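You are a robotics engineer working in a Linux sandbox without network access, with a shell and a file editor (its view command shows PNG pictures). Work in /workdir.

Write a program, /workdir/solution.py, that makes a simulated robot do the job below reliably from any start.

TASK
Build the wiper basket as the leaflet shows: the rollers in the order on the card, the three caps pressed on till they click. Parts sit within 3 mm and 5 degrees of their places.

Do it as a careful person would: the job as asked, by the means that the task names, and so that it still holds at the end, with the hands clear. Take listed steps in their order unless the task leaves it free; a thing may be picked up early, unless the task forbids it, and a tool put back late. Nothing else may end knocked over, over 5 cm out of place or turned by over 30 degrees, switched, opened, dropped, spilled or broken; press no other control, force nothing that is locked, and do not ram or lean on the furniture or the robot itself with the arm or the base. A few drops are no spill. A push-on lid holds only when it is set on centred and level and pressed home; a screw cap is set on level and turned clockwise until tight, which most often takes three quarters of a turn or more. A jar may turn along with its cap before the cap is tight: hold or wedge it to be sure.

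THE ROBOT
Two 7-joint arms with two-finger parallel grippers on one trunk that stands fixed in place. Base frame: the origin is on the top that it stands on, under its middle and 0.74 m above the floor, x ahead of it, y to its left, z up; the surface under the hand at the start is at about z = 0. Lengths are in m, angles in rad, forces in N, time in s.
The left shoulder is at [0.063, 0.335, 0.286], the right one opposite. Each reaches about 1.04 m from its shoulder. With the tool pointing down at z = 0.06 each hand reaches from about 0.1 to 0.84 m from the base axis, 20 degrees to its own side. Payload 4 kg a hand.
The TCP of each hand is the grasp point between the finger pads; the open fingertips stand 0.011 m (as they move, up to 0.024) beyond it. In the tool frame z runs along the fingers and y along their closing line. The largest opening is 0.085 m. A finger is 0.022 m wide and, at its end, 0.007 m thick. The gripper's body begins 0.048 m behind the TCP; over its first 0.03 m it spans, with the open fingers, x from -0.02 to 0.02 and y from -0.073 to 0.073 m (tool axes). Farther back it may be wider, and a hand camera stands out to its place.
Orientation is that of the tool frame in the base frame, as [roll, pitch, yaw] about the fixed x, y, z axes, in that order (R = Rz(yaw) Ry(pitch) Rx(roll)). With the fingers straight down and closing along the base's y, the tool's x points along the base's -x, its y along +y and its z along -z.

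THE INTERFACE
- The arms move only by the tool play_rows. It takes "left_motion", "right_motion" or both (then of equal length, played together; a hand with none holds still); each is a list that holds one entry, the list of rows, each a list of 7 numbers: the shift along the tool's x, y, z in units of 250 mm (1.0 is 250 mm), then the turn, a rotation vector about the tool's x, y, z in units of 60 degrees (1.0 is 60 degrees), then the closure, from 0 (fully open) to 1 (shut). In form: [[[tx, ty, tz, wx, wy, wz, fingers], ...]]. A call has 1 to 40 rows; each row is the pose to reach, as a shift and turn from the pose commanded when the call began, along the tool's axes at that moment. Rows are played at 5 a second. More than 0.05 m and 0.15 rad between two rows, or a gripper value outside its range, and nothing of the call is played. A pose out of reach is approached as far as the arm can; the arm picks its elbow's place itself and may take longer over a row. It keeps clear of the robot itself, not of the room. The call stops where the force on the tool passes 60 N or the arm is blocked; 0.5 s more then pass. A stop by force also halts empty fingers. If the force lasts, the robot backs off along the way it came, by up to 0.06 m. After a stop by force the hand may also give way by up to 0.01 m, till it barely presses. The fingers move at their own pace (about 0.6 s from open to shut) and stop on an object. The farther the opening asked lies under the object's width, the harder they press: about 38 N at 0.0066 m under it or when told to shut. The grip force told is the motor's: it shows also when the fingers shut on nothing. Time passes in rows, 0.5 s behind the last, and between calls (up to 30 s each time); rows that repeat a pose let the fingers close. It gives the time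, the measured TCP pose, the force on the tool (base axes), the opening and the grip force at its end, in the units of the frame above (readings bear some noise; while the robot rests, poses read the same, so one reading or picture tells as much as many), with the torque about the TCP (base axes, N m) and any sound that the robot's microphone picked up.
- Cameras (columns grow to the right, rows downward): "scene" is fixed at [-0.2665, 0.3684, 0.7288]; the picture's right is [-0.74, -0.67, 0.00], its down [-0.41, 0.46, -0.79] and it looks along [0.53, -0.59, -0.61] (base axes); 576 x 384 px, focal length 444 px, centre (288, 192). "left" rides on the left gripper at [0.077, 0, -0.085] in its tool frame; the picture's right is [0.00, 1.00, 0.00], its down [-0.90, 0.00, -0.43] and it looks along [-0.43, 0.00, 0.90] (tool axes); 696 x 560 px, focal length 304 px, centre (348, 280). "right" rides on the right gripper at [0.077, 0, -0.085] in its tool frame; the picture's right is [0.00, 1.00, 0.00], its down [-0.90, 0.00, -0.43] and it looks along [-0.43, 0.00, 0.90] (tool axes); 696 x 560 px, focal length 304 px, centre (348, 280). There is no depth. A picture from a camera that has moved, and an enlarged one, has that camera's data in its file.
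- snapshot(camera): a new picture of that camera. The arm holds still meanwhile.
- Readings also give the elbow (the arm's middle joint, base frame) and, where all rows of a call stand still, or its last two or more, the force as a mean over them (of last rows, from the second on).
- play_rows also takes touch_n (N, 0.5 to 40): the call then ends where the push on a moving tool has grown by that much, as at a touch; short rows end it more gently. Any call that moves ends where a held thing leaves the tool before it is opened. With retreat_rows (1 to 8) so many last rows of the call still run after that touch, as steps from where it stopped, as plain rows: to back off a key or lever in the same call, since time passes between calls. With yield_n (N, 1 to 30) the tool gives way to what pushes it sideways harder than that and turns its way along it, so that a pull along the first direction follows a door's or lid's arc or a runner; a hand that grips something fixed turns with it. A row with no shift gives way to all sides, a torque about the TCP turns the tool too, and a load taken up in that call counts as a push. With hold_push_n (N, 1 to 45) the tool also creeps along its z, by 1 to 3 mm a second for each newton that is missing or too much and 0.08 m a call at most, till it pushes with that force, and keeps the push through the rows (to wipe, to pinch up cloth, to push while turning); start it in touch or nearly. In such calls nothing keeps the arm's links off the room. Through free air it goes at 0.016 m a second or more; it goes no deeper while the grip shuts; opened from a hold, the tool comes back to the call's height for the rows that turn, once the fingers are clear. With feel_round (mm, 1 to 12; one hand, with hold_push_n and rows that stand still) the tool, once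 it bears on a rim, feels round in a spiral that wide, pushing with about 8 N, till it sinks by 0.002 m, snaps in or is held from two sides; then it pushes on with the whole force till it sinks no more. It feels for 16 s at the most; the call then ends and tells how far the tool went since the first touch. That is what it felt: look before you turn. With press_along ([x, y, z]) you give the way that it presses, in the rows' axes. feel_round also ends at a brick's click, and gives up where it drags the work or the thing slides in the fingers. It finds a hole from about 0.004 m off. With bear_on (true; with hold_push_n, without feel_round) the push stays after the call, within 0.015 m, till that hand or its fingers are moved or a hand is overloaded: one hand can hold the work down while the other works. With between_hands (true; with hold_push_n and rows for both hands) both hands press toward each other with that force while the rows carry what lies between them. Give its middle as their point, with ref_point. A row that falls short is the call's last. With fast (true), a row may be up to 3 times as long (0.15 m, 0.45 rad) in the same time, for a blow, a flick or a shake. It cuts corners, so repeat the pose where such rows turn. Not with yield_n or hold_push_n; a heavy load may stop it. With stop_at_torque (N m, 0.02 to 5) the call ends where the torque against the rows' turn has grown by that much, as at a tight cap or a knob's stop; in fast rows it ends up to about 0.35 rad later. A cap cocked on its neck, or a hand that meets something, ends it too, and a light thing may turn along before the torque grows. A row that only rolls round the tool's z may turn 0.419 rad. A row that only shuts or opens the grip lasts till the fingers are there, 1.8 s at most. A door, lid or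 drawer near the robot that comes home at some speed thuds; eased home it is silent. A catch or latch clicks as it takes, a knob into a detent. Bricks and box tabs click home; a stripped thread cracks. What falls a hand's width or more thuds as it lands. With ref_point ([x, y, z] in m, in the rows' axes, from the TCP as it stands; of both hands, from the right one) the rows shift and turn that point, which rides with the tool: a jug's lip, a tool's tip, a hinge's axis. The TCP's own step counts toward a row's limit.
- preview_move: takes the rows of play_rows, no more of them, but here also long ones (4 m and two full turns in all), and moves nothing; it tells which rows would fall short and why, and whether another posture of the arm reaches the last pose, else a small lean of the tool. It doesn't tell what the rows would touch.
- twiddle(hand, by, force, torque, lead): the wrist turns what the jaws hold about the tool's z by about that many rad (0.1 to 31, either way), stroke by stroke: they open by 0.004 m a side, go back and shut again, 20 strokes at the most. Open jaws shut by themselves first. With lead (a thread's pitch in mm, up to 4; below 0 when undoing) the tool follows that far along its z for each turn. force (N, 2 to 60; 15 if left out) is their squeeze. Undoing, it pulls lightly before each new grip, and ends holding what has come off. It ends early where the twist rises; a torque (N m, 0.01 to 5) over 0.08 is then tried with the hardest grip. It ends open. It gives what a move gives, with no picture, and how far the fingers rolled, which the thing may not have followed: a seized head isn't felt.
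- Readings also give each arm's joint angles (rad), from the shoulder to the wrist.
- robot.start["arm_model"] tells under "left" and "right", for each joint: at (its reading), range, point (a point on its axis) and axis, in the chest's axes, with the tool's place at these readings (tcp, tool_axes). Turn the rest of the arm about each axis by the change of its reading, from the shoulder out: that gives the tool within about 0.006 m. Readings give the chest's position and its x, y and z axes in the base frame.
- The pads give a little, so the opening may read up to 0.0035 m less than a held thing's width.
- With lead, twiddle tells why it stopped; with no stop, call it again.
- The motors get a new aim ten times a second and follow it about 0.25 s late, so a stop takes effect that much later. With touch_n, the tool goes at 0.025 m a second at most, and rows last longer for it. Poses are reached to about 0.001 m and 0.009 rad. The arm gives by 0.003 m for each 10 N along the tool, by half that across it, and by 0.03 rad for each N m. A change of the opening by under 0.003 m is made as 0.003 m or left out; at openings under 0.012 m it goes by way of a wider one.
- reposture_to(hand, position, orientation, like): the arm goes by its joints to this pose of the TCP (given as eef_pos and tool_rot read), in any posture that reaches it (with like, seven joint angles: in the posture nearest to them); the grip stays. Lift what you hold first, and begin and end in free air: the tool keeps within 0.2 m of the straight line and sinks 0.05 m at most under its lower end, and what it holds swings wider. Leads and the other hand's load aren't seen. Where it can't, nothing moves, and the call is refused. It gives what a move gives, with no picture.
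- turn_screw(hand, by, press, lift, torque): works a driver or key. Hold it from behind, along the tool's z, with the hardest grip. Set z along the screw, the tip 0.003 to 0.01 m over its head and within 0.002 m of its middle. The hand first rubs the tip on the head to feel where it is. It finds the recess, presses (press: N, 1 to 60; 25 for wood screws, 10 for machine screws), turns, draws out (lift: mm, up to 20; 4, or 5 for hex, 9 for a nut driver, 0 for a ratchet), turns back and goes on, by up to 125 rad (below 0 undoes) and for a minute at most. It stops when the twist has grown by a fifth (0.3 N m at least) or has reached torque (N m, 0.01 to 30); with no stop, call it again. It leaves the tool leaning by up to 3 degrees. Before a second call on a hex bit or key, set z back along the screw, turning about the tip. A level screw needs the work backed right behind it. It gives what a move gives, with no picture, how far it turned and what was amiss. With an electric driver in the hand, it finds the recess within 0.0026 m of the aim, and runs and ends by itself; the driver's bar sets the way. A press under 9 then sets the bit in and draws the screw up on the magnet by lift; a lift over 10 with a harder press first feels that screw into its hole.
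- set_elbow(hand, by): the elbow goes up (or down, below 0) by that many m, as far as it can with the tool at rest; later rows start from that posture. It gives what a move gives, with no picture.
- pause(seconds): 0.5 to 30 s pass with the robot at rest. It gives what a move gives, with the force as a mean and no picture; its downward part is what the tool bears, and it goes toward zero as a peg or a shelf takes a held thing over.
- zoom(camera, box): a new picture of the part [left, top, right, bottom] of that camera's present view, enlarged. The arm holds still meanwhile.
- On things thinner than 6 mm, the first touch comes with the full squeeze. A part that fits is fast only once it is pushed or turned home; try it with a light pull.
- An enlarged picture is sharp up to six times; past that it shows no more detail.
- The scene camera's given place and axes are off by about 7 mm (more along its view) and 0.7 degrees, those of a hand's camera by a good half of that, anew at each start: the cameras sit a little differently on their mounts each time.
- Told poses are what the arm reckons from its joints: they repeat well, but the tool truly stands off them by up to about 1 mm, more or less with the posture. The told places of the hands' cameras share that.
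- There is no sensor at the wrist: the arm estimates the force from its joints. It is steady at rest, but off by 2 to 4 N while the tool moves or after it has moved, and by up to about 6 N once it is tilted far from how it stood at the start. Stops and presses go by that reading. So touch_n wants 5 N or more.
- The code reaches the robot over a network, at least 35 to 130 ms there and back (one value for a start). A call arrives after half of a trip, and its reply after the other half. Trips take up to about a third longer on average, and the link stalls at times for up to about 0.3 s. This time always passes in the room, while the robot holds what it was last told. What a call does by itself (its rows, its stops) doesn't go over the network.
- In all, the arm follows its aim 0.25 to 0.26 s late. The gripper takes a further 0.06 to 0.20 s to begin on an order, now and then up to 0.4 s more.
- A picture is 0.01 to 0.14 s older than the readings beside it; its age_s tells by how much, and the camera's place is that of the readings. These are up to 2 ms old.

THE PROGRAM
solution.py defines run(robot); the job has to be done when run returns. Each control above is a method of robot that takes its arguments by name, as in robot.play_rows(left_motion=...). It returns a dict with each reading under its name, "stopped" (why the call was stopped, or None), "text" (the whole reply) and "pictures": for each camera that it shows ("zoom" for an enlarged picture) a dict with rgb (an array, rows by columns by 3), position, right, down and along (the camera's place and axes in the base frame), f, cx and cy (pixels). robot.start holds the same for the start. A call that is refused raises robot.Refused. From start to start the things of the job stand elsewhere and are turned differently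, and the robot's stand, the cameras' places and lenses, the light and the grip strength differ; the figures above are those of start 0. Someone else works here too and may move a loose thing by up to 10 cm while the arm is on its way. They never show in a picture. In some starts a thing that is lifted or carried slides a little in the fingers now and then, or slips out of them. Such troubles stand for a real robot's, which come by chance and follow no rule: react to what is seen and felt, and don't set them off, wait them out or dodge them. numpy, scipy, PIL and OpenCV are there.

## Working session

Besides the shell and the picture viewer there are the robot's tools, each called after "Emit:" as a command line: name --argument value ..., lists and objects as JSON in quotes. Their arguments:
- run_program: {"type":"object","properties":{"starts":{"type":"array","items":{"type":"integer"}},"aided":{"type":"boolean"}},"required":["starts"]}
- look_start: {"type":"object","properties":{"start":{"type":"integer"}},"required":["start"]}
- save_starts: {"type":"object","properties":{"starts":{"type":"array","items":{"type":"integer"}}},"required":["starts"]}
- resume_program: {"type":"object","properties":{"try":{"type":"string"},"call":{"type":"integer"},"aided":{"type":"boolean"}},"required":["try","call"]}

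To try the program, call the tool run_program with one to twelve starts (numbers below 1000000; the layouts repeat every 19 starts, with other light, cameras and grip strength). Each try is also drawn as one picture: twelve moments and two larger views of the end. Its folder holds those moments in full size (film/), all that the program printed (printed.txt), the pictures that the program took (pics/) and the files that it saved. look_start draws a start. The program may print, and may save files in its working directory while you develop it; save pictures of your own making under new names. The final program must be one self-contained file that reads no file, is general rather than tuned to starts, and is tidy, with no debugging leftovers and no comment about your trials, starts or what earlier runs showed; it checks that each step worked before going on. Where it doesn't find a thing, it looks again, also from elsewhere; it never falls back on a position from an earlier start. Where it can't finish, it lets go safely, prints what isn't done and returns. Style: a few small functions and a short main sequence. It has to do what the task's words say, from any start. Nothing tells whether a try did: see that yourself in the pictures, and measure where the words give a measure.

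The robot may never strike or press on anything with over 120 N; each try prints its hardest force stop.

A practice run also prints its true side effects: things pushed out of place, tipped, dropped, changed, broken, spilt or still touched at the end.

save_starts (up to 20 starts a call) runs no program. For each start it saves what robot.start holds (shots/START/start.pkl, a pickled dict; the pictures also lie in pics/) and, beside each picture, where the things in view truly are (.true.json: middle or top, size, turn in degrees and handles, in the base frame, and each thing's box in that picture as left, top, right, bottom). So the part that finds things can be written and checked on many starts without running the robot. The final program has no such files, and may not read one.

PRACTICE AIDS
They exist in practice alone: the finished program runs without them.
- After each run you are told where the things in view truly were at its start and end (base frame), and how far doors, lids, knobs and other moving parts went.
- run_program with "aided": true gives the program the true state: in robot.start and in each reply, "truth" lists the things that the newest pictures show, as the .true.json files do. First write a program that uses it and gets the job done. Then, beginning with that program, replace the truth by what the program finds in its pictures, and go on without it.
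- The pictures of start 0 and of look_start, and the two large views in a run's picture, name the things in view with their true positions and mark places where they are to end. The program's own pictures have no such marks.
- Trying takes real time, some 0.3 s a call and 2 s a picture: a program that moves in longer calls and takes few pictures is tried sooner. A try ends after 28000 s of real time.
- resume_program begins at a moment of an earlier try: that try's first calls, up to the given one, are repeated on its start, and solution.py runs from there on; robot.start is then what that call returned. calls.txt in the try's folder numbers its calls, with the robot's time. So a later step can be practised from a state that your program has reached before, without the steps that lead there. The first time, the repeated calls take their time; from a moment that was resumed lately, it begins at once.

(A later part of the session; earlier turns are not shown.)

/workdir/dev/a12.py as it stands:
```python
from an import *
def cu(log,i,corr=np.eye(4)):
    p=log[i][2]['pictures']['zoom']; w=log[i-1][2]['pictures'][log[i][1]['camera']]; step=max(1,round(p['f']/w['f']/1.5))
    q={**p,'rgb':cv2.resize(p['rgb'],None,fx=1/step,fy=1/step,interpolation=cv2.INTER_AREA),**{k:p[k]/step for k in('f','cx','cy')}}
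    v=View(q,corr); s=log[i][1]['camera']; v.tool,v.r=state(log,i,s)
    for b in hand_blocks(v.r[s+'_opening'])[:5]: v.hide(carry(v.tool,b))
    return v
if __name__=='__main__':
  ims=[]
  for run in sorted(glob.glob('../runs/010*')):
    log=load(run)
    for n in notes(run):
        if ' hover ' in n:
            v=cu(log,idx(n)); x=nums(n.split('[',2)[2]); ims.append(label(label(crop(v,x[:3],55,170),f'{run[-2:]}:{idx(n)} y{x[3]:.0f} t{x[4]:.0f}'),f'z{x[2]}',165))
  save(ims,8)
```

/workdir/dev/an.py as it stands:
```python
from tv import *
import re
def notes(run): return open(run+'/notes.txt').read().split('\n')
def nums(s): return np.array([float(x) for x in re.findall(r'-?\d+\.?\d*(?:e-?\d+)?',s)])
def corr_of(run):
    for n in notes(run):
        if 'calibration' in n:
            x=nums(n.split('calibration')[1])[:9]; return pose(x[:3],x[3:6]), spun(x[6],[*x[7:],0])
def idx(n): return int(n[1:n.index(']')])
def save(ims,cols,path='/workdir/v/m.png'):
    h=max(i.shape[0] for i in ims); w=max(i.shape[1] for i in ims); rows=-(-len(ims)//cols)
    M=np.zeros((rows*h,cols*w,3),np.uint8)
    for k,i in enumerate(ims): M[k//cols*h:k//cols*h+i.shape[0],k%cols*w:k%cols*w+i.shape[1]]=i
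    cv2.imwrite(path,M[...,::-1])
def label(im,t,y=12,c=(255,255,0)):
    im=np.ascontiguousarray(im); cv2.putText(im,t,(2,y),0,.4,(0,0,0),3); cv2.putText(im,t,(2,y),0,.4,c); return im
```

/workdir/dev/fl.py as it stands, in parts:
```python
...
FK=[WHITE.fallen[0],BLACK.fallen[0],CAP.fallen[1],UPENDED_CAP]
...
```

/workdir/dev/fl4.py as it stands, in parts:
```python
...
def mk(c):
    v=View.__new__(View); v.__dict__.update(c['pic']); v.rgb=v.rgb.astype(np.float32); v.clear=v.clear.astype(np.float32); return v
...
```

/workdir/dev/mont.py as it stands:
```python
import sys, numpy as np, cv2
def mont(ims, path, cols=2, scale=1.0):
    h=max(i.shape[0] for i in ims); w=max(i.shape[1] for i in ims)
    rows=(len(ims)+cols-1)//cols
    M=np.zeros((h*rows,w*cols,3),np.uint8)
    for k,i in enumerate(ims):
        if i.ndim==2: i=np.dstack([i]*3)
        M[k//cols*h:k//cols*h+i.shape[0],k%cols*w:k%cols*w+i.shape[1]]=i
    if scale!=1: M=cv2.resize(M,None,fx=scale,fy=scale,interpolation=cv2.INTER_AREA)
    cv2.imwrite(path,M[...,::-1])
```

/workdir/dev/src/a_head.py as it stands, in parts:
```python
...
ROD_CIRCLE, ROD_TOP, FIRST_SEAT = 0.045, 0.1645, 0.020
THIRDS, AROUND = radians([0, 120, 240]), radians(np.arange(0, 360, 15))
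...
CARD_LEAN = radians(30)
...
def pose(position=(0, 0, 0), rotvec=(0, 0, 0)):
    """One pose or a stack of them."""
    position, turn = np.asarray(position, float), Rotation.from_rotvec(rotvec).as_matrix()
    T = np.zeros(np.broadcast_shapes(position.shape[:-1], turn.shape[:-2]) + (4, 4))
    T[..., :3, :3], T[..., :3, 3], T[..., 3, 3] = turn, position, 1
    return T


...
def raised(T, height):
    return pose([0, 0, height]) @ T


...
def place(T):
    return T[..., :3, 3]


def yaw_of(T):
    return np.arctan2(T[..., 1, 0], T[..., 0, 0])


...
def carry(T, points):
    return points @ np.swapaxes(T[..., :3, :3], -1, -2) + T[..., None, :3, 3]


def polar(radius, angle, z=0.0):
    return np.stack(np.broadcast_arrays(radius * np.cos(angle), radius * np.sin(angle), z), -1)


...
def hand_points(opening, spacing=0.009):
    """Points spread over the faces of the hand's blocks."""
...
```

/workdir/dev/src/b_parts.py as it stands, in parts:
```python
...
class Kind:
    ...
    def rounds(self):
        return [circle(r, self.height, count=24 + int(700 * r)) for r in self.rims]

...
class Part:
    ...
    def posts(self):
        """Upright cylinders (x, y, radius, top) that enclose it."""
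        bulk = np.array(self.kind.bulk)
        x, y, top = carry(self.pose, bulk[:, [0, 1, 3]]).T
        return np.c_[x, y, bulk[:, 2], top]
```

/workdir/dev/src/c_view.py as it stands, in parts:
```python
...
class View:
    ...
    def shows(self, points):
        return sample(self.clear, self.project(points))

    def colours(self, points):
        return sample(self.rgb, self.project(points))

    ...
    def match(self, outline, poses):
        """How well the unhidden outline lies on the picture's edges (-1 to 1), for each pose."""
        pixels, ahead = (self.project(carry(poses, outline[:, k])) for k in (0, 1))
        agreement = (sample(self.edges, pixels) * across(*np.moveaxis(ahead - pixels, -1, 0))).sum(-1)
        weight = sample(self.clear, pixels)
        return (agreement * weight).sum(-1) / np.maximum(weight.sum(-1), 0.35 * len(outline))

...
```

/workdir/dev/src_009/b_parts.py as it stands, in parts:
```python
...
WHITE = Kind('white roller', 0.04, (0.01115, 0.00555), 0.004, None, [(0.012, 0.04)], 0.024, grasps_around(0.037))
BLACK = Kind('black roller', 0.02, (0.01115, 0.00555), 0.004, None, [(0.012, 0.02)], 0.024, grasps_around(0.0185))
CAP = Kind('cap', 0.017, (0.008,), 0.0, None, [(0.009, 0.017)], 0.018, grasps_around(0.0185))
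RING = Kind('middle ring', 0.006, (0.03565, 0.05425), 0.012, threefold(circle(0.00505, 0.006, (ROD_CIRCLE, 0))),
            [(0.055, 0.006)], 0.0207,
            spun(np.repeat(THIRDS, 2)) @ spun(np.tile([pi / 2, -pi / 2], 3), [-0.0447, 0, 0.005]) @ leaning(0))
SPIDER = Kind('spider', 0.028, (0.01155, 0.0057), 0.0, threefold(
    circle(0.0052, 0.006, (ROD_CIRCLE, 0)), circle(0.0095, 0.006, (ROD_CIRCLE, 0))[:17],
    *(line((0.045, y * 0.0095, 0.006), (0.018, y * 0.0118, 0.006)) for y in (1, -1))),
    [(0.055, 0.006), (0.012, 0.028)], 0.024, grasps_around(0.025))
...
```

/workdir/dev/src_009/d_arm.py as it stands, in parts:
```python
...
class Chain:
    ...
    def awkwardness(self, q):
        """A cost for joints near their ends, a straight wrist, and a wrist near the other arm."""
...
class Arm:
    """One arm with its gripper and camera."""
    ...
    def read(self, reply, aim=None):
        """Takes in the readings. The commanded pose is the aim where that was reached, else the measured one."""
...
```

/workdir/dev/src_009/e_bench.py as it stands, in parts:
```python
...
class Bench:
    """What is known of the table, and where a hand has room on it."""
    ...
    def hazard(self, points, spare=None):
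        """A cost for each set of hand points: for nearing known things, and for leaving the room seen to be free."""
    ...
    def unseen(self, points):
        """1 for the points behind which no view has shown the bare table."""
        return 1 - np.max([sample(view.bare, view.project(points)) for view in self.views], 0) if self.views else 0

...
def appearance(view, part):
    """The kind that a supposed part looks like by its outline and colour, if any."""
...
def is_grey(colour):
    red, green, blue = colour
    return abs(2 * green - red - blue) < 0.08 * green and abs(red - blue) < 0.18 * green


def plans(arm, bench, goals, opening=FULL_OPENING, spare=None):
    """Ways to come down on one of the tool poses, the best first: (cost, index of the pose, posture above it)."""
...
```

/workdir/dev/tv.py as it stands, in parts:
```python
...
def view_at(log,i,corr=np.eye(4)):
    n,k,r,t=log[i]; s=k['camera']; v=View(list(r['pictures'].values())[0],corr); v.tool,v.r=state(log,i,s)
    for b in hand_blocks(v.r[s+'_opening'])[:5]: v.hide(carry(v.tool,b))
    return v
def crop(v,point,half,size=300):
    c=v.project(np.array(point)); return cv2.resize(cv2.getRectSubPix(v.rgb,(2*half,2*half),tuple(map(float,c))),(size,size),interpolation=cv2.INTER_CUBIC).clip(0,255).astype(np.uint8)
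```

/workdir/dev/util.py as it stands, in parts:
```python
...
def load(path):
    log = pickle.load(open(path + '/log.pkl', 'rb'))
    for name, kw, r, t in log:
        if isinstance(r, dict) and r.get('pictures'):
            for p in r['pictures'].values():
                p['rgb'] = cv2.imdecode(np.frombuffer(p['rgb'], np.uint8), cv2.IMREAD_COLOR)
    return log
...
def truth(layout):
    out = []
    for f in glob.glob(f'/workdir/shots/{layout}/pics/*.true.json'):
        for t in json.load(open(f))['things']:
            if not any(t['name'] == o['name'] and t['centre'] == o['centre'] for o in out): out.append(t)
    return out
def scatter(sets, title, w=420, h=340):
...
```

```bash
cd /workdir/dev; cat > fl6.py <<'E'
from fl4 import *
from util import scatter
C=pickle.load(open('flc.pkl','rb')); D=[d for d in pickle.load(open('fl5.pkl','rb')) if d['lab']!='missed']
K={k.name:k for k in [WHITE,BLACK,CAP]+FK}
V={}
for d in D:
    if d['c'] not in V: V={d['c']:mk(C[d['c']])}
    v=V[d['c']]; k=K[d['kind']]; p=Part(k,d['pose'],d['match'])
    if k.rims:
        core,face,beside=(v.colours(carry(p.pose,polar(r,AROUND,k.height)))+1 for r in (.002,.007,.017))
        d.update(blue=np.percentile(face@[-1,0,1],70)-max(0,np.median(beside@[-1,0,1])),core=core.mean()/face.mean(),inner=float(v.match(k.rounds[-1],p.pose)),app=k is not UPENDED_CAP and appearance(v,p) is k)
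    else:
        ridge=k.details[abs(k.details[:,0,1])<0.7*k.height]; b=v.colours(carry(p.pose,ridge[:,0]*[.75,1,1]))+1
        d.update(ridge=float(v.match(ridge,p.pose)),lum=np.median(b.mean(1)),blue=np.percentile(b@[-1,0,1],20),even=np.percentile(b.mean(1),15)/np.percentile(b.mean(1),85),grey=is_grey(np.median(b,0)))
pickle.dump(D,open('fl6.pkl','wb'))
ims=[]
for kind,xy,ok in [('fallen white roller',[('match','ridge'),('lum','even')],lambda d:d['grey'] and d['lum']>130),('fallen black roller',[('match','ridge'),('lum','even')],lambda d:d['lum']<120),('fallen cap',[('match','ridge'),('blue','even')],lambda d:d['blue']>30),('upended cap',[('match','inner'),('blue','core')],lambda d:d['blue']>5 or d['lab']=='true')]:
    S=[d for d in D if d['kind']==kind and (ok(d) or d['lab']=='true')]
    cls=lambda d:'true' if d['lab']=='true' else 'same' if d['d']<.02 and d['on']==kind else 'part' if d['d']<.02 else 'false'
    for x,y in xy:
        ims.append(scatter([([d[x] for d in S if cls(d)==l],[d[y] for d in S if cls(d)==l],c) for l,c in (('false',(150,150,150)),('part',(0,0,255)),('same',(0,180,0)),('true',(255,0,0)))],f'{kind} {x} / {y}',340,270))
    print(kind,'true not ok',[(d['c'],round(d['lum'])) for d in S if d['lab']=='true' and not ok(d)])
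save(ims,4)
for d in D:
    if d.get('app') and d['lab']=='false': print('upright accepted',d['kind'],d['c'],C[d['c']]['mode'],'%.2f'%d['match'],d['on'],round(d['d'],3))
    if d.get('app')is False and d['lab']=='true' and d['d']<.002 and d['kind']!='upended cap': print('upright rejected',d['kind'],d['c'],C[d['c']]['mode'],'%.2f'%d['match'],d['t']['tilt'])
E
python3 fl6.py
```

```text
fallen white roller true not ok []
fallen black roller true not ok []
fallen cap true not ok [(2, 122)]
upended cap true not ok []
upright rejected white roller 0 zoom 0.71 0
upright accepted white roller 4 zoom 0.74 drive spider 0.016
upright rejected black roller 5 zoom 0.70 0
upright rejected black roller 5 zoom 0.69 0
upright accepted cap 5 zoom 0.70 black roller 0.027
upright accepted white roller 7 zoom 0.55 drive spider 0.007
upright rejected black roller 8 zoom 0.64 0
upright accepted cap 8 zoom 0.73 black roller 0.025
upright rejected black roller 14 zoom 0.44 0
upright accepted white roller 15 zoom 0.77 drive spider 0.019
upright rejected black roller 15 zoom 0.64 0
upright accepted white roller 17 zoom 0.55 None 1
upright accepted black roller 17 zoom 0.66 None 1
upright accepted black roller 17 zoom 0.62 None 1
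upright accepted black roller 17 zoom 0.63 None 1
upright accepted black roller 17 zoom 0.50 None 1
upright accepted black roller 18 zoom 0.68 None 1
upright accepted black roller 18 zoom 0.64 None 1
upright accepted black roller 18 zoom 0.60 None 1
upright accepted black roller 18 zoom 0.61 None 1
upright accepted cap 18 zoom 0.64 None 1
upright accepted white roller 19 zoom 0.74 None 1
upright accepted white roller 20 zoom 0.56 None 1
upright accepted cap 20 zoom 0.61 None 1
upright accepted black roller 21 zoom 0.68 None 1
upright accepted black roller 21 zoom 0.65 None 1
upright accepted cap 21 zoom 0.73 None 1
upright rejected white roller 25 zoom 0.68 0
upright accepted white roller 26 zoom 0.71 drive spider 0.014
upright accepted white roller 30 zoom 0.64 drive spider 0.017
upright rejected white roller 31 zoom 0.70 0
upright accepted white roller 32 zoom 0.63 drive spider 0.016
upright accepted white roller 34 zoom 0.60 drive spider 0.011
upright rejected white roller 39 zoom 0.62 0
upright rejected black roller 41 zoom 0.77 0
upright accepted cap 41 zoom 0.71 cap 0.062
upright rejected white roller 42 zoom 0.72 0
upright accepted black roller 42 zoom 0.49 middle ring 0.048
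upright rejected black roller 43 zoom 0.73 0
upright rejected black roller 43 zoom 0.72 0
upright accepted white roller 44 zoom 0.67 drive spider 0.013
upright rejected white roller 45 zoom 0.64 0
upright accepted white roller 46 zoom 0.59 drive spider 0.013
upright rejected white roller 48 hover 0.75 0
upright rejected black roller 55 zoom 0.60 0
upright rejected black roller 55 zoom 0.67 0
upright accepted cap 56 zoom 0.76 fallen black roller 0.039
upright accepted cap 58 zoom 0.70 fallen black roller 0.037
upright accepted cap 60 hover 0.74 fallen black roller 0.04
upright rejected white roller 62 hover 0.73 0
upright rejected white roller 62 hover 0.64 0
upright accepted white roller 65 zoom 0.73 drive spider 0.016
upright rejected black roller 66 zoom 0.52 0
upright accepted white roller 68 zoom 0.66 drive spider 0.016
upright rejected black roller 68 zoom 0.60 0
upright accepted white roller 69 zoom 0.69 drive spider 0.015
upright rejected black roller 69 zoom 0.67 0
upright accepted white roller 71 zoom 0.73 drive spider 0.015
upright rejected white roller 74 hover 0.76 0
upright rejected white roller 76 zoom 0.54 0
upright accepted white roller 80 zoom 0.72 drive spider 0.018
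upright accepted white roller 82 zoom 0.73 drive spider 0.017
upright accepted white roller 83 zoom 0.61 black roller 0.01
upright accepted white roller 83 zoom 0.63 black roller 0.013
upright rejected black roller 83 zoom 0.66 0
upright rejected black roller 83 zoom 0.67 0
upright accepted cap 83 zoom 0.62 upended cap 0.002
```

View /workdir/v/m.png

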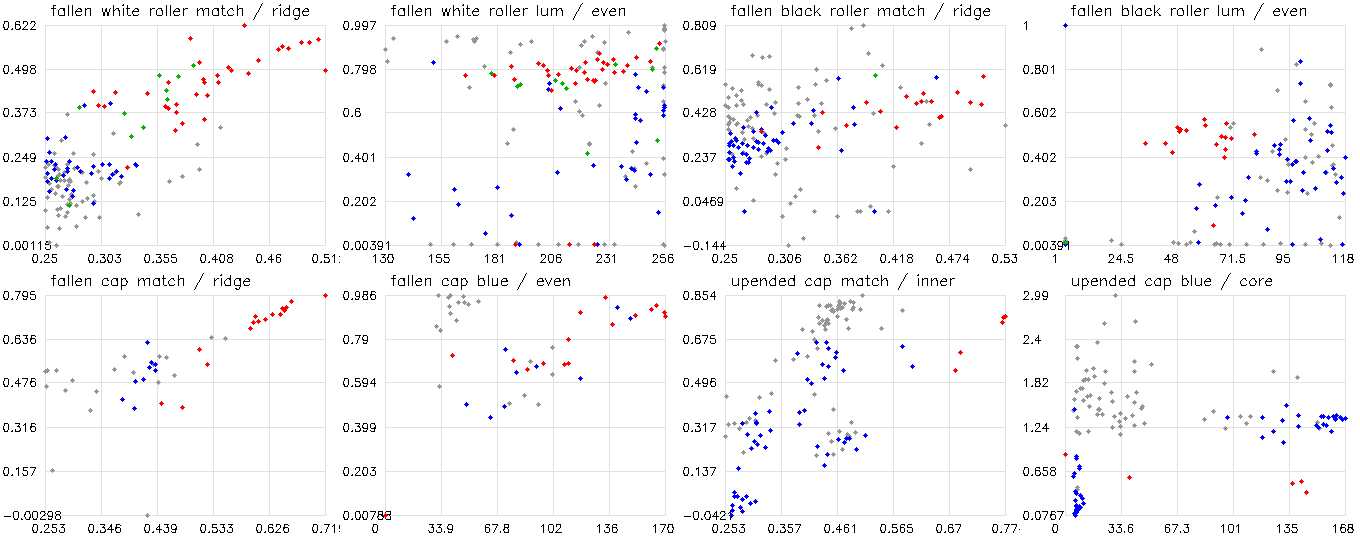

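```bash
cd /workdir/dev; cat > fl7.py <<'E'
from fl4 import *
C=pickle.load(open('flc.pkl','rb')); D=pickle.load(open('fl6.pkl','rb')); K={k.name:k for k in [WHITE,BLACK,CAP]+FK}
ims=[]
for d in D:
    if d.get('app') is False and d['lab']=='true' and d['d']<.002 and d['kind']!='upended cap' or d.get('app') and d['c'] in(42,83) and d['lab']=='false':
        v=mk(C[d['c']]); k=K[d['kind']]; P=place(d['pose'])+[0,0,k.height]
        core,face,beside=np.median([v.colours(carry(d['pose'],polar(r,AROUND,k.height)))+1 for r in (.002,.0075,.017)],1)
        im=crop(v,P,int(v.f*.025/norm(P-place(v.camera))),130)
        ims.append(label(label(label(im,f"{d['c']} {d['kind'][0]} {d['lab']} {v.shows(P+polar(.017,AROUND)).mean():.1f}"),'f%d %d %d'%tuple(face),112),'b%d %d %d'%tuple(beside),126))
save(ims,10)
E
python3 fl7.py
```

```text
(no output)
```

View /workdir/v/m.png

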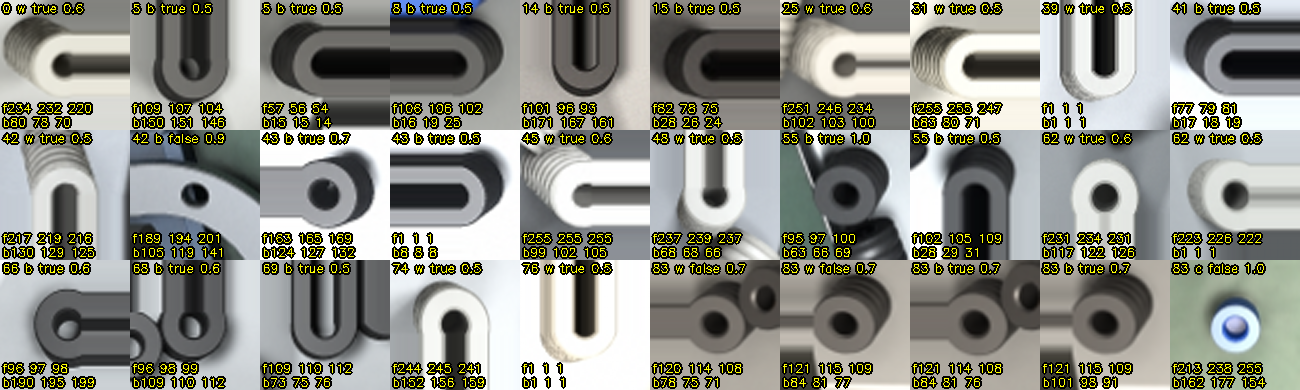

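```bash
cd /workdir/dev; python3 - <<'E'
from an import *
from collections import defaultdict
S=defaultdict(list)
for run in sorted(glob.glob('../runs/00[89]_start*')):
    kind=None
    for n in notes(run):
        w=n.split()
        if len(w)<2: continue
        if w[1]=='confirm': kind=w[2]; 
        if w[1]=='aim':
            x=nums(n.split('aim')[1]); S[kind,'aim'].append(x[0]); S[kind,'aimbase'].append(x[7]); S[kind,'aimtilt'].append(np.hypot(*x[4:6])); S[kind,'aimxy'].append(np.hypot(*x[1:3])); S[kind,'aimz'].append(x[3])
        if w[1]=='seated': S[kind,'seated'].append(nums(n.split('seated')[1])[0])
        if w[1]=='press': x=nums(n.split('press')[1]); S[kind,'press%d%s'%(x[0],'snap' in n)].append(x[3])
        if w[1]=='confirm' and 'True' in n: S[kind,'close'].append(float(w[-1]))
for k in sorted(S): print(k,len(S[k]),np.percentile(S[k],[0,2,10,50,90,98,100]).round(2))
E
sed -n 1,12p ds4.py | cut -c1-220
```

```text
('black', 'aim') 122 [0.55 0.6  0.64 0.73 0.82 0.85 0.86]
('black', 'aimbase') 122 [0.29 0.33 0.36 0.45 0.53 0.56 0.57]
('black', 'aimtilt') 122 [0.1  0.1  0.2  0.59 1.43 2.34 2.62]
('black', 'aimxy') 122 [0.1  0.21 0.3  0.84 1.7  2.2  3.28]
('black', 'aimz') 122 [-1.6  -1.27 -0.69  0.3   1.39  1.82  2.2 ]
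('black', 'close') 130 [0.41 0.45 0.53 0.61 0.66 0.68 0.7 ]
('black', 'seated') 122 [0.36 0.39 0.47 0.53 0.59 0.62 0.7 ]
('cap', 'aim') 29 [0.6  0.6  0.62 0.73 0.78 0.79 0.79]
('cap', 'aimbase') 29 [0.26 0.26 0.27 0.34 0.46 0.48 0.48]
('cap', 'aimtilt') 29 [0. 0. 0. 0. 0. 0. 0.]
('cap', 'aimxy') 29 [0.22 0.22 0.39 1.12 2.18 2.53 2.62]
('cap', 'aimz') 29 [-2.2  -1.42 -0.34  0.4   1.14  1.34  1.4 ]
('cap', 'close') 35 [0.45 0.46 0.55 0.65 0.71 0.72 0.72]
('cap', 'press25False') 3 [1.4  1.41 1.44 1.6  2.08 2.18 2.2 ]
('cap', 'press25True') 2 [0.2  0.21 0.23 0.35 0.47 0.49 0.5 ]
('cap', 'press30False') 10 [0.9  0.97 1.26 1.45 2.52 2.66 2.7 ]
('cap', 'press30True') 14 [0.1  0.13 0.23 0.45 0.87 1.27 1.4 ]
('cap', 'press45True') 13 [0.1  0.1  0.1  0.4  1.26 1.55 1.6 ]
('cap', 'seated') 29 [0.54 0.55 0.59 0.69 0.76 0.76 0.76]
('middle', 'aim') 22 [0.56 0.57 0.59 0.61 0.74 0.75 0.75]
('middle', 'aimbase') 22 [0.33 0.34 0.35 0.36 0.38 0.39 0.4 ]
('middle', 'aimtilt') 22 [0.1  0.1  0.16 0.46 0.67 2.09 2.21]
('middle', 'aimxy') 22 [0.41 0.43 0.82 1.25 2.02 3.09 3.51]
('middle', 'aimz') 22 [-3.4  -3.27 -0.49  0.2   0.49  0.56  0.6 ]
('middle', 'close') 22 [0.77 0.77 0.79 0.82 0.83 0.83 0.84]
('middle', 'seated') 22 [0.56 0.57 0.6  0.63 0.65 0.66 0.66]
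('spider', 'aim') 12 [0.68 0.69 0.74 0.78 0.82 0.82 0.82]
('spider', 'aimbase') 12 [0.28 0.29 0.32 0.38 0.39 0.4  0.4 ]
('spider', 'aimtilt') 12 [0.2  0.21 0.23 0.45 0.85 0.89 0.89]
('spider', 'aimxy') 12 [0.2  0.24 0.36 0.57 1.41 1.63 1.68]
('spider', 'aimz') 12 [-5.9  -4.93 -1.43  0.9   1.68  1.86  1.9 ]
('spider', 'close') 12 [0.69 0.69 0.7  0.73 0.76 0.77 0.77]
('spider', 'seated') 12 [0.55 0.55 0.56 0.63 0.68 0.69 0.69]
('white', 'aim') 119 [0.45 0.5  0.51 0.59 0.68 0.71 0.73]
('white', 'aimbase') 119 [0.36 0.37 0.4  0.46 0.53 0.55 0.57]
('white', 'aimtilt') 119 [0.   0.1  0.2  0.5  1.12 1.75 2.67]
('white', 'aimxy') 119 [0.1  0.21 0.36 0.82 1.64 2.21 2.58]
('white', 'aimz') 119 [-1.1  -0.96 -0.1   1.1   2.22  2.93  3.8 ]
('white', 'close') 126 [0.38 0.49 0.52 0.59 0.67 0.7  0.72]
('white', 'seated') 119 [0.39 0.46 0.5  0.59 0.66 0.68 0.7 ]
from an import *
from collections import Counter
D=pickle.load(open('ds.pkl','rb'))
class V:
    def __init__(s,d): s.d=d; s.k=iter((0,3,5))
    def colours(s,p): return s.d['cols'][next(s.k)]
K={k.name:k for k in (WHITE,BLACK,CAP)}
ok=lambda d: bool(looks_right(V(d),Part(K[d['kind']],pose(d['pos']),d['match'])))
R=[d for d in D if (d['mode']=='survey' or d['off']<25)]
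print(sorted(Counter((d['kind'][0],d['mode'][0],d['lab'],ok(d)) for d in R if ok(d) or d['lab']=='true').items()))
bad=[d for d in R if ok(d)!=(d['lab']=='true') and d['lab']!='other:s']
seen=set(); ims=[]
```

```bash
cd /workdir/dev; python3 - <<'E'
from an import *
for L in range(19):
    T=truth(L); g=lambda s:[t for t in T if s in t['name'] and 'centre' in t]
    b=g('base')[0]['centre'] if g('base') else [np.nan]*3
    print(L,'base',np.round(b[:2],3),'card',[(np.round(t['centre'][:2],3).tolist(),t['yaw']) for t in g('card')][:1],'leaf',[(np.round(t['centre'][:2],3).tolist(),t['yaw']) for t in g('leaflet')][:1],'caps',[np.round(t['centre'][:2],2).tolist() for t in g('retaining')])
print([ (t['name'],t.get('size')) for t in truth(6) if 'card' in t['name'] or 'leaflet' in t['name'] or 'tray' in t['name']])
E
grep -n -E "TROUBLE|EVENT" ../runs/009_start63/notes.txt ../runs/009_start51/notes.txt | cut -c1-200 | tail -12
```

```text
0 base [nan nan] card [] leaf [] caps [[0.19, -0.21], [0.4, -0.5]]
1 base [nan nan] card [] leaf [] caps [[0.15, -0.12], [0.42, -0.14]]
2 base [nan nan] card [] leaf [] caps [[0.34, 0.04], [0.28, -0.02]]
3 base [nan nan] card [] leaf [] caps [[0.17, -0.14], [0.44, -0.2]]
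4 base [nan nan] card [] leaf [] caps [[0.36, -0.52], [0.52, -0.51]]
5 base [nan nan] card [] leaf [] caps [[0.43, -0.11], [0.47, -0.08]]
6 base [nan nan] card [] leaf [] caps [[0.46, 0.24], [0.28, -0.19]]
7 base [nan nan] card [] leaf [] caps [[0.19, -0.13], [0.32, -0.57]]
8 base [nan nan] card [] leaf [] caps [[0.38, 0.08], [0.41, 0.55]]
9 base [nan nan] card [] leaf [] caps [[0.31, -0.49], [0.43, -0.44]]
10 base [nan nan] card [] leaf [] caps [[0.45, 0.09], [0.35, 0.33]]
11 base [nan nan] card [] leaf [] caps [[0.07, 0.41], [0.44, 0.45]]
12 base [nan nan] card [] leaf [] caps [[0.46, -0.36], [0.37, -0.4]]
13 base [nan nan] card [] leaf [([0.624, 0.052], -90.0)] caps [[0.47, -0.35], [0.46, -0.42], [0.49, -0.51]]
14 base [nan nan] card [] leaf [] caps [[0.31, -0.13], [0.38, -0.15]]
15 base [nan nan] card [] leaf [] caps [[0.21, 0.23], [0.23, -0.17]]
16 base [nan nan] card [] leaf [] caps [[0.38, 0.02], [0.3, 0.04]]
17 base [nan nan] card [] leaf [] caps [[0.44, 0.16], [0.14, 0.16]]
18 base [nan nan] card [] leaf [] caps [[0.26, -0.52], [0.39, -0.54]]
[]
../runs/009_start63/notes.txt:180:[318] TROUBLE the left arm fell short
../runs/009_start63/notes.txt:185:[327] TROUBLE the left arm fell short
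../runs/009_start63/notes.txt:190:[336] TROUBLE the left arm fell short
../runs/009_start63/notes.txt:195:[345] TROUBLE the left arm fell short
../runs/009_start63/notes.txt:200:[354] TROUBLE the left arm fell short
../runs/009_start63/notes.txt:205:[363] TROUBLE the left arm fell short
../runs/009_start51/notes.txt:42:[41]   EVENT play_rows 90.6 thud stopped in row 12 (right hand): the held thing left the tool; the commanded pose is now the measured
../runs/009_start51/notes.txt:43:[41] TROUBLE stopped in row 12 (right hand): the held thing left the tool; the commanded pose is now the measured
../runs/009_start51/notes.txt:190:[295] TROUBLE no black roller is to be seen
```

View /workdir/shots/6/pics/000_scene.png

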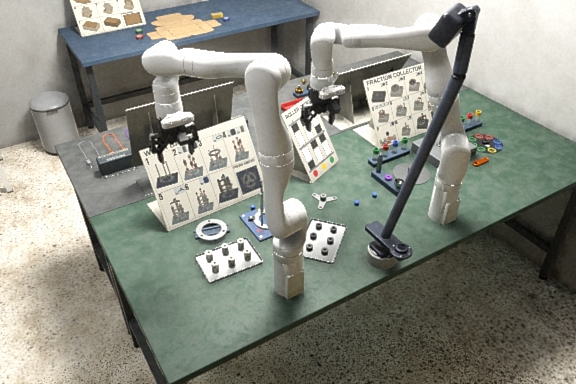

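```bash
cd /workdir/dev; python3 - <<'E'
from an import *
D=pickle.load(open('ds.pkl','rb'))
for k in ('cap','white roller','black roller'):
    R=[d for d in D if d['kind']==k and d['lab']=='true' and (d['mode']=='survey' or d['off']<25)]
    print(k,len(R),'core/face',np.percentile([d['cols'][0].mean()/d['cols'][3].mean() for d in R],[0,1,5,50,95,100]).round(2),'face',np.percentile([np.median(d['cols'][3],0)[1] for d in R],[0,1,5,50,95,99,100]).round())
log=load('../runs/009_start51')
for i in (40,41,42,43): print(log[i][0],log[i][2]['right_opening'],log[i][2].get('stopped'))
log=load('../runs/010_start44'); T={}
for l in log:
    if isinstance(l[2],dict):
        for t in l[2].get('truth') or []:
            if any(w in t['name'] for w in ('leaflet','card','tray','base')): T[t['name']]={k:v for k,v in t.items() if k not in('box','name')}
for k,v in T.items(): print(k,str(v)[:200])
log=load('../runs/009_start63')
print({s for l in log if isinstance(l[2],dict) for s in l[2]['text'].split('\n') if 'leant' in s}.pop()[:400])
E
```

```text
cap 139 core/face [1.13 1.18 1.24 1.42 1.8  2.39] face [ 87.  92.  96. 133. 163. 176. 184.]
white roller 536 core/face [0.04 0.09 0.14 0.24 0.45 0.6 ] face [  0. 198. 218. 254. 255. 255. 255.]
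black roller 474 core/face [0.05 0.06 0.09 0.31 0.87 1.29] face [ 63.  71.  84. 134. 186. 199. 220.]
play_rows 0.0236 None
play_rows 0.0 stopped in row 12 (right hand): the held thing left the tool; the commanded pose is now the measured one
play_rows 0.0852 NoneTraceback (most recent call last):
  File "<stdin>", line 7, in <module>
KeyError: 'right_opening'
```

```bash
cd /workdir/dev; python3 - <<'E'
from an import *
log=load('../runs/010_start44'); T={}
for l in log:
    if isinstance(l[2],dict):
        for t in l[2].get('truth') or []:
            if any(w in t['name'] for w in ('leaflet','card','tray','base')): T[t['name']]={k:v for k,v in t.items() if k not in('box','name')}
for k,v in T.items(): print(k,str(v)[:200])
log=load('../runs/009_start63')
s={s for l in log if isinstance(l[2],dict) for s in l[2]['text'].split('\n') if 'leant' in s}.pop(); i=s.index('leant'); print(s[max(0,i-200):i+200])
print([ (i,list(l[2].keys())) for i,l in enumerate(log) if isinstance(l[2],dict) and 'leant' in l[2]['text']][0])
E
sed -n 172,181p ../runs/009_start63/notes.txt | cut -c1-180
```

```text
the left forearm leant on something, up to 36 N
(317, ['stopped', 'text', 't', 'left_eef_pos', 'left_tool_rot', 'left_wrist_force', 'left_moment', 'left_opening', 'left_gripper_force', 'left_joint angles', 'left_elbow', 'right_eef_pos', 'right_tool_rot', 'right_wrist_force', 'right_moment', 'right_opening', 'right_gripper_force', 'right_joint angles', 'right_elbow', "left joints allow a turn about the tool's z of", 'the left forearm leant on something, up to 25 N', 'chest position', 'chest axes', 'head pan, tilt', 'pictures'])
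[300] drift [-0.02 -0.   -0.02  0.    0.   -0.01 -0.  ]
[303] aim 0.7566 [-0.5 -0.2 -5.9] [-0.8  0.4 -1. ] base 0.3133 [-0.5  -0.27] 0.0237
[305] lowered [-0.4 -0.2  0.1] 0 True
[308] seated 0.5515 [-0.4  0.5  0. ]
[308] plan 24.23 13 [-0.0632  0.797  -0.2564  1.069  -0.1021  1.9335  2.6962]
[311] drift [-0.24  0.14 -0.64 -0.01  0.32  0.01 -0.32]
[314] confirm cap False [0.456  0.2428 0.    ] 0.0 0.7413
[316] confirm cap True [0.4568 0.2424 0.    ] 0.0 0.6563
[318] TROUBLE the left arm fell short
[320] plan 21.9904 13 [-0.061   0.7969 -0.2553  1.0691 -0.1037  1.9331  2.695 ]
```

```bash
cd /workdir/dev; cat > pl.py <<'E'
from a12 import *
class R:
    Refused=Exception
    def __init__(s,log): s.start=log[0][2]
def bench_at(run,upto):
    log=load(run); N=notes(run); corr,base=corr_of(run); b=Bench(); b.base=base
    b.sheets=next(nums(n.split('card')[1])[0] for n in N[::-1] if ' card ' in n)-0.016
    ci=next(idx(n) for n in N if 'calibration' in n)
    ids=[i for i in range(1,ci+1) if log[i][0]=='snapshot' and log[i-1][0]!='snapshot']+[idx(n) for n in N if ' loose ' in n and idx(n)<upto]
    side=log[ids[-1]][1]['camera']
    b.views=[view_at(log,i,corr) for i in ids if log[i][0]=='snapshot' and log[i][1]['camera']==side]
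    arm=Arm(R(log),side); arm.read(next(e[2] for e in log[upto::-1] if 'left_eef_pos' in e[2]))
    return log,b,arm
if __name__=='__main__':
    log,b,arm=bench_at('../runs/009_start63',308)
    b.built=[Part(WHITE,raised(b.base@pose(polar(ROD_CIRCLE,a)),.106)) for a in THIRDS]+[Part(RING,raised(b.base,.08)),Part(SPIDER,raised(b.base,.146))]
    print(place(b.base),np.degrees(yaw_of(b.base)),b.sheets)
    T=pose([.4568,.2424,0]); goals=T@CAP.grasps; P=hand_points(.029)
    for c,k,q in sorted(plans(arm,b,goals,.029,T),key=lambda x:x[1]):
        p=carry(goals[k],P); x,y,z=p.T; room=min((np.maximum(np.hypot(x-a,y-bb)-r,z-t)).min() for a,bb,r,t in b.posts(T))
        foot=np.c_[x+.015-z*np.tan(CARD_LEAN),y,0*z]; d=(foot[:,0]-b.sheets)*(z<.29)*b.unseen(foot[None].astype(np.float32))[0]
        print(k,'yaw',k%24*15,'cost %.1f'%c,'haz %.1f'%b.hazard(p[None],T)[0],'awk %.1f'%arm.chain.awkwardness(q[None])[0],'room %.0f'%(1000*room),'depth %.0f n %d'%(1000*d.max(),(d>0).sum()))
E
python3 pl.py
```

```text
[0.361 0.23  0.   ] -0.1432394487827058 0.502
3 yaw 45 cost 92.8 haz 90.2 awk 0.1 room -31 depth -0 n 0
4 yaw 60 cost 91.1 haz 90.4 awk 0.1 room -33 depth -0 n 0
5 yaw 75 cost 69.8 haz 69.4 awk 0.1 room -21 depth -0 n 0
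6 yaw 90 cost 52.0 haz 51.6 awk 0.1 room -10 depth -0 n 0
7 yaw 105 cost 43.6 haz 43.0 awk 0.3 room -3 depth -0 n 0
8 yaw 120 cost 44.0 haz 42.8 awk 0.8 room -4 depth -0 n 0
9 yaw 135 cost 45.2 haz 43.0 awk 1.8 room -3 depth 21 n 2
13 yaw 195 cost 24.4 haz 19.7 awk 2.2 room 4 depth 88 n 227
14 yaw 210 cost 53.9 haz 50.3 awk 1.1 room -1 depth 58 n 153
15 yaw 225 cost 49.5 haz 46.7 awk 0.4 room -3 depth 40 n 46
16 yaw 240 cost 46.8 haz 44.3 awk 0.1 room -3 depth -0 n 0
17 yaw 255 cost 47.3 haz 44.8 awk 0.1 room -4 depth -0 n 0
18 yaw 270 cost 47.0 haz 44.4 awk 0.1 room -3 depth -0 n 0
19 yaw 285 cost 56.4 haz 52.8 awk 0.1 room -10 depth -0 n 0
27 yaw 45 cost 78.5 haz 76.3 awk 0.1 room -24 depth -0 n 0
28 yaw 60 cost 77.8 haz 77.4 awk 0.1 room -25 depth -0 n 0
29 yaw 75 cost 68.6 haz 68.3 awk 0.1 room -21 depth -0 n 0
30 yaw 90 cost 52.9 haz 52.6 awk 0.0 room -11 depth -0 n 0
31 yaw 105 cost 45.4 haz 45.0 awk 0.0 room -5 depth -0 n 0
32 yaw 120 cost 45.1 haz 44.5 awk 0.2 room -5 depth -0 n 0
33 yaw 135 cost 45.8 haz 44.7 awk 0.7 room -5 depth -0 n 0
34 yaw 150 cost 46.5 haz 44.4 awk 1.7 room -5 depth -0 n 0
35 yaw 165 cost 44.8 haz 41.3 awk 3.1 room -1 depth 23 n 6
36 yaw 180 cost 12.4 haz 7.7 awk 2.1 room 4 depth 24 n 12
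37 yaw 195 cost 11.5 haz 7.9 awk 1.0 room 4 depth 28 n 6
38 yaw 210 cost 44.5 haz 41.6 awk 0.3 room -1 depth -0 n 0
39 yaw 225 cost 48.0 haz 45.4 awk 0.1 room -5 depth -0 n 0
40 yaw 240 cost 48.6 haz 46.2 awk 0.0 room -5 depth -0 n 0
41 yaw 255 cost 48.8 haz 46.4 awk 0.0 room -5 depth -0 n 0
42 yaw 270 cost 48.7 haz 46.3 awk 0.1 room -5 depth -0 n 0
43 yaw 285 cost 56.3 haz 53.3 awk 0.1 room -11 depth -0 n 0
44 yaw 300 cost 75.6 haz 68.3 awk 0.1 room -20 depth -0 n 0
```

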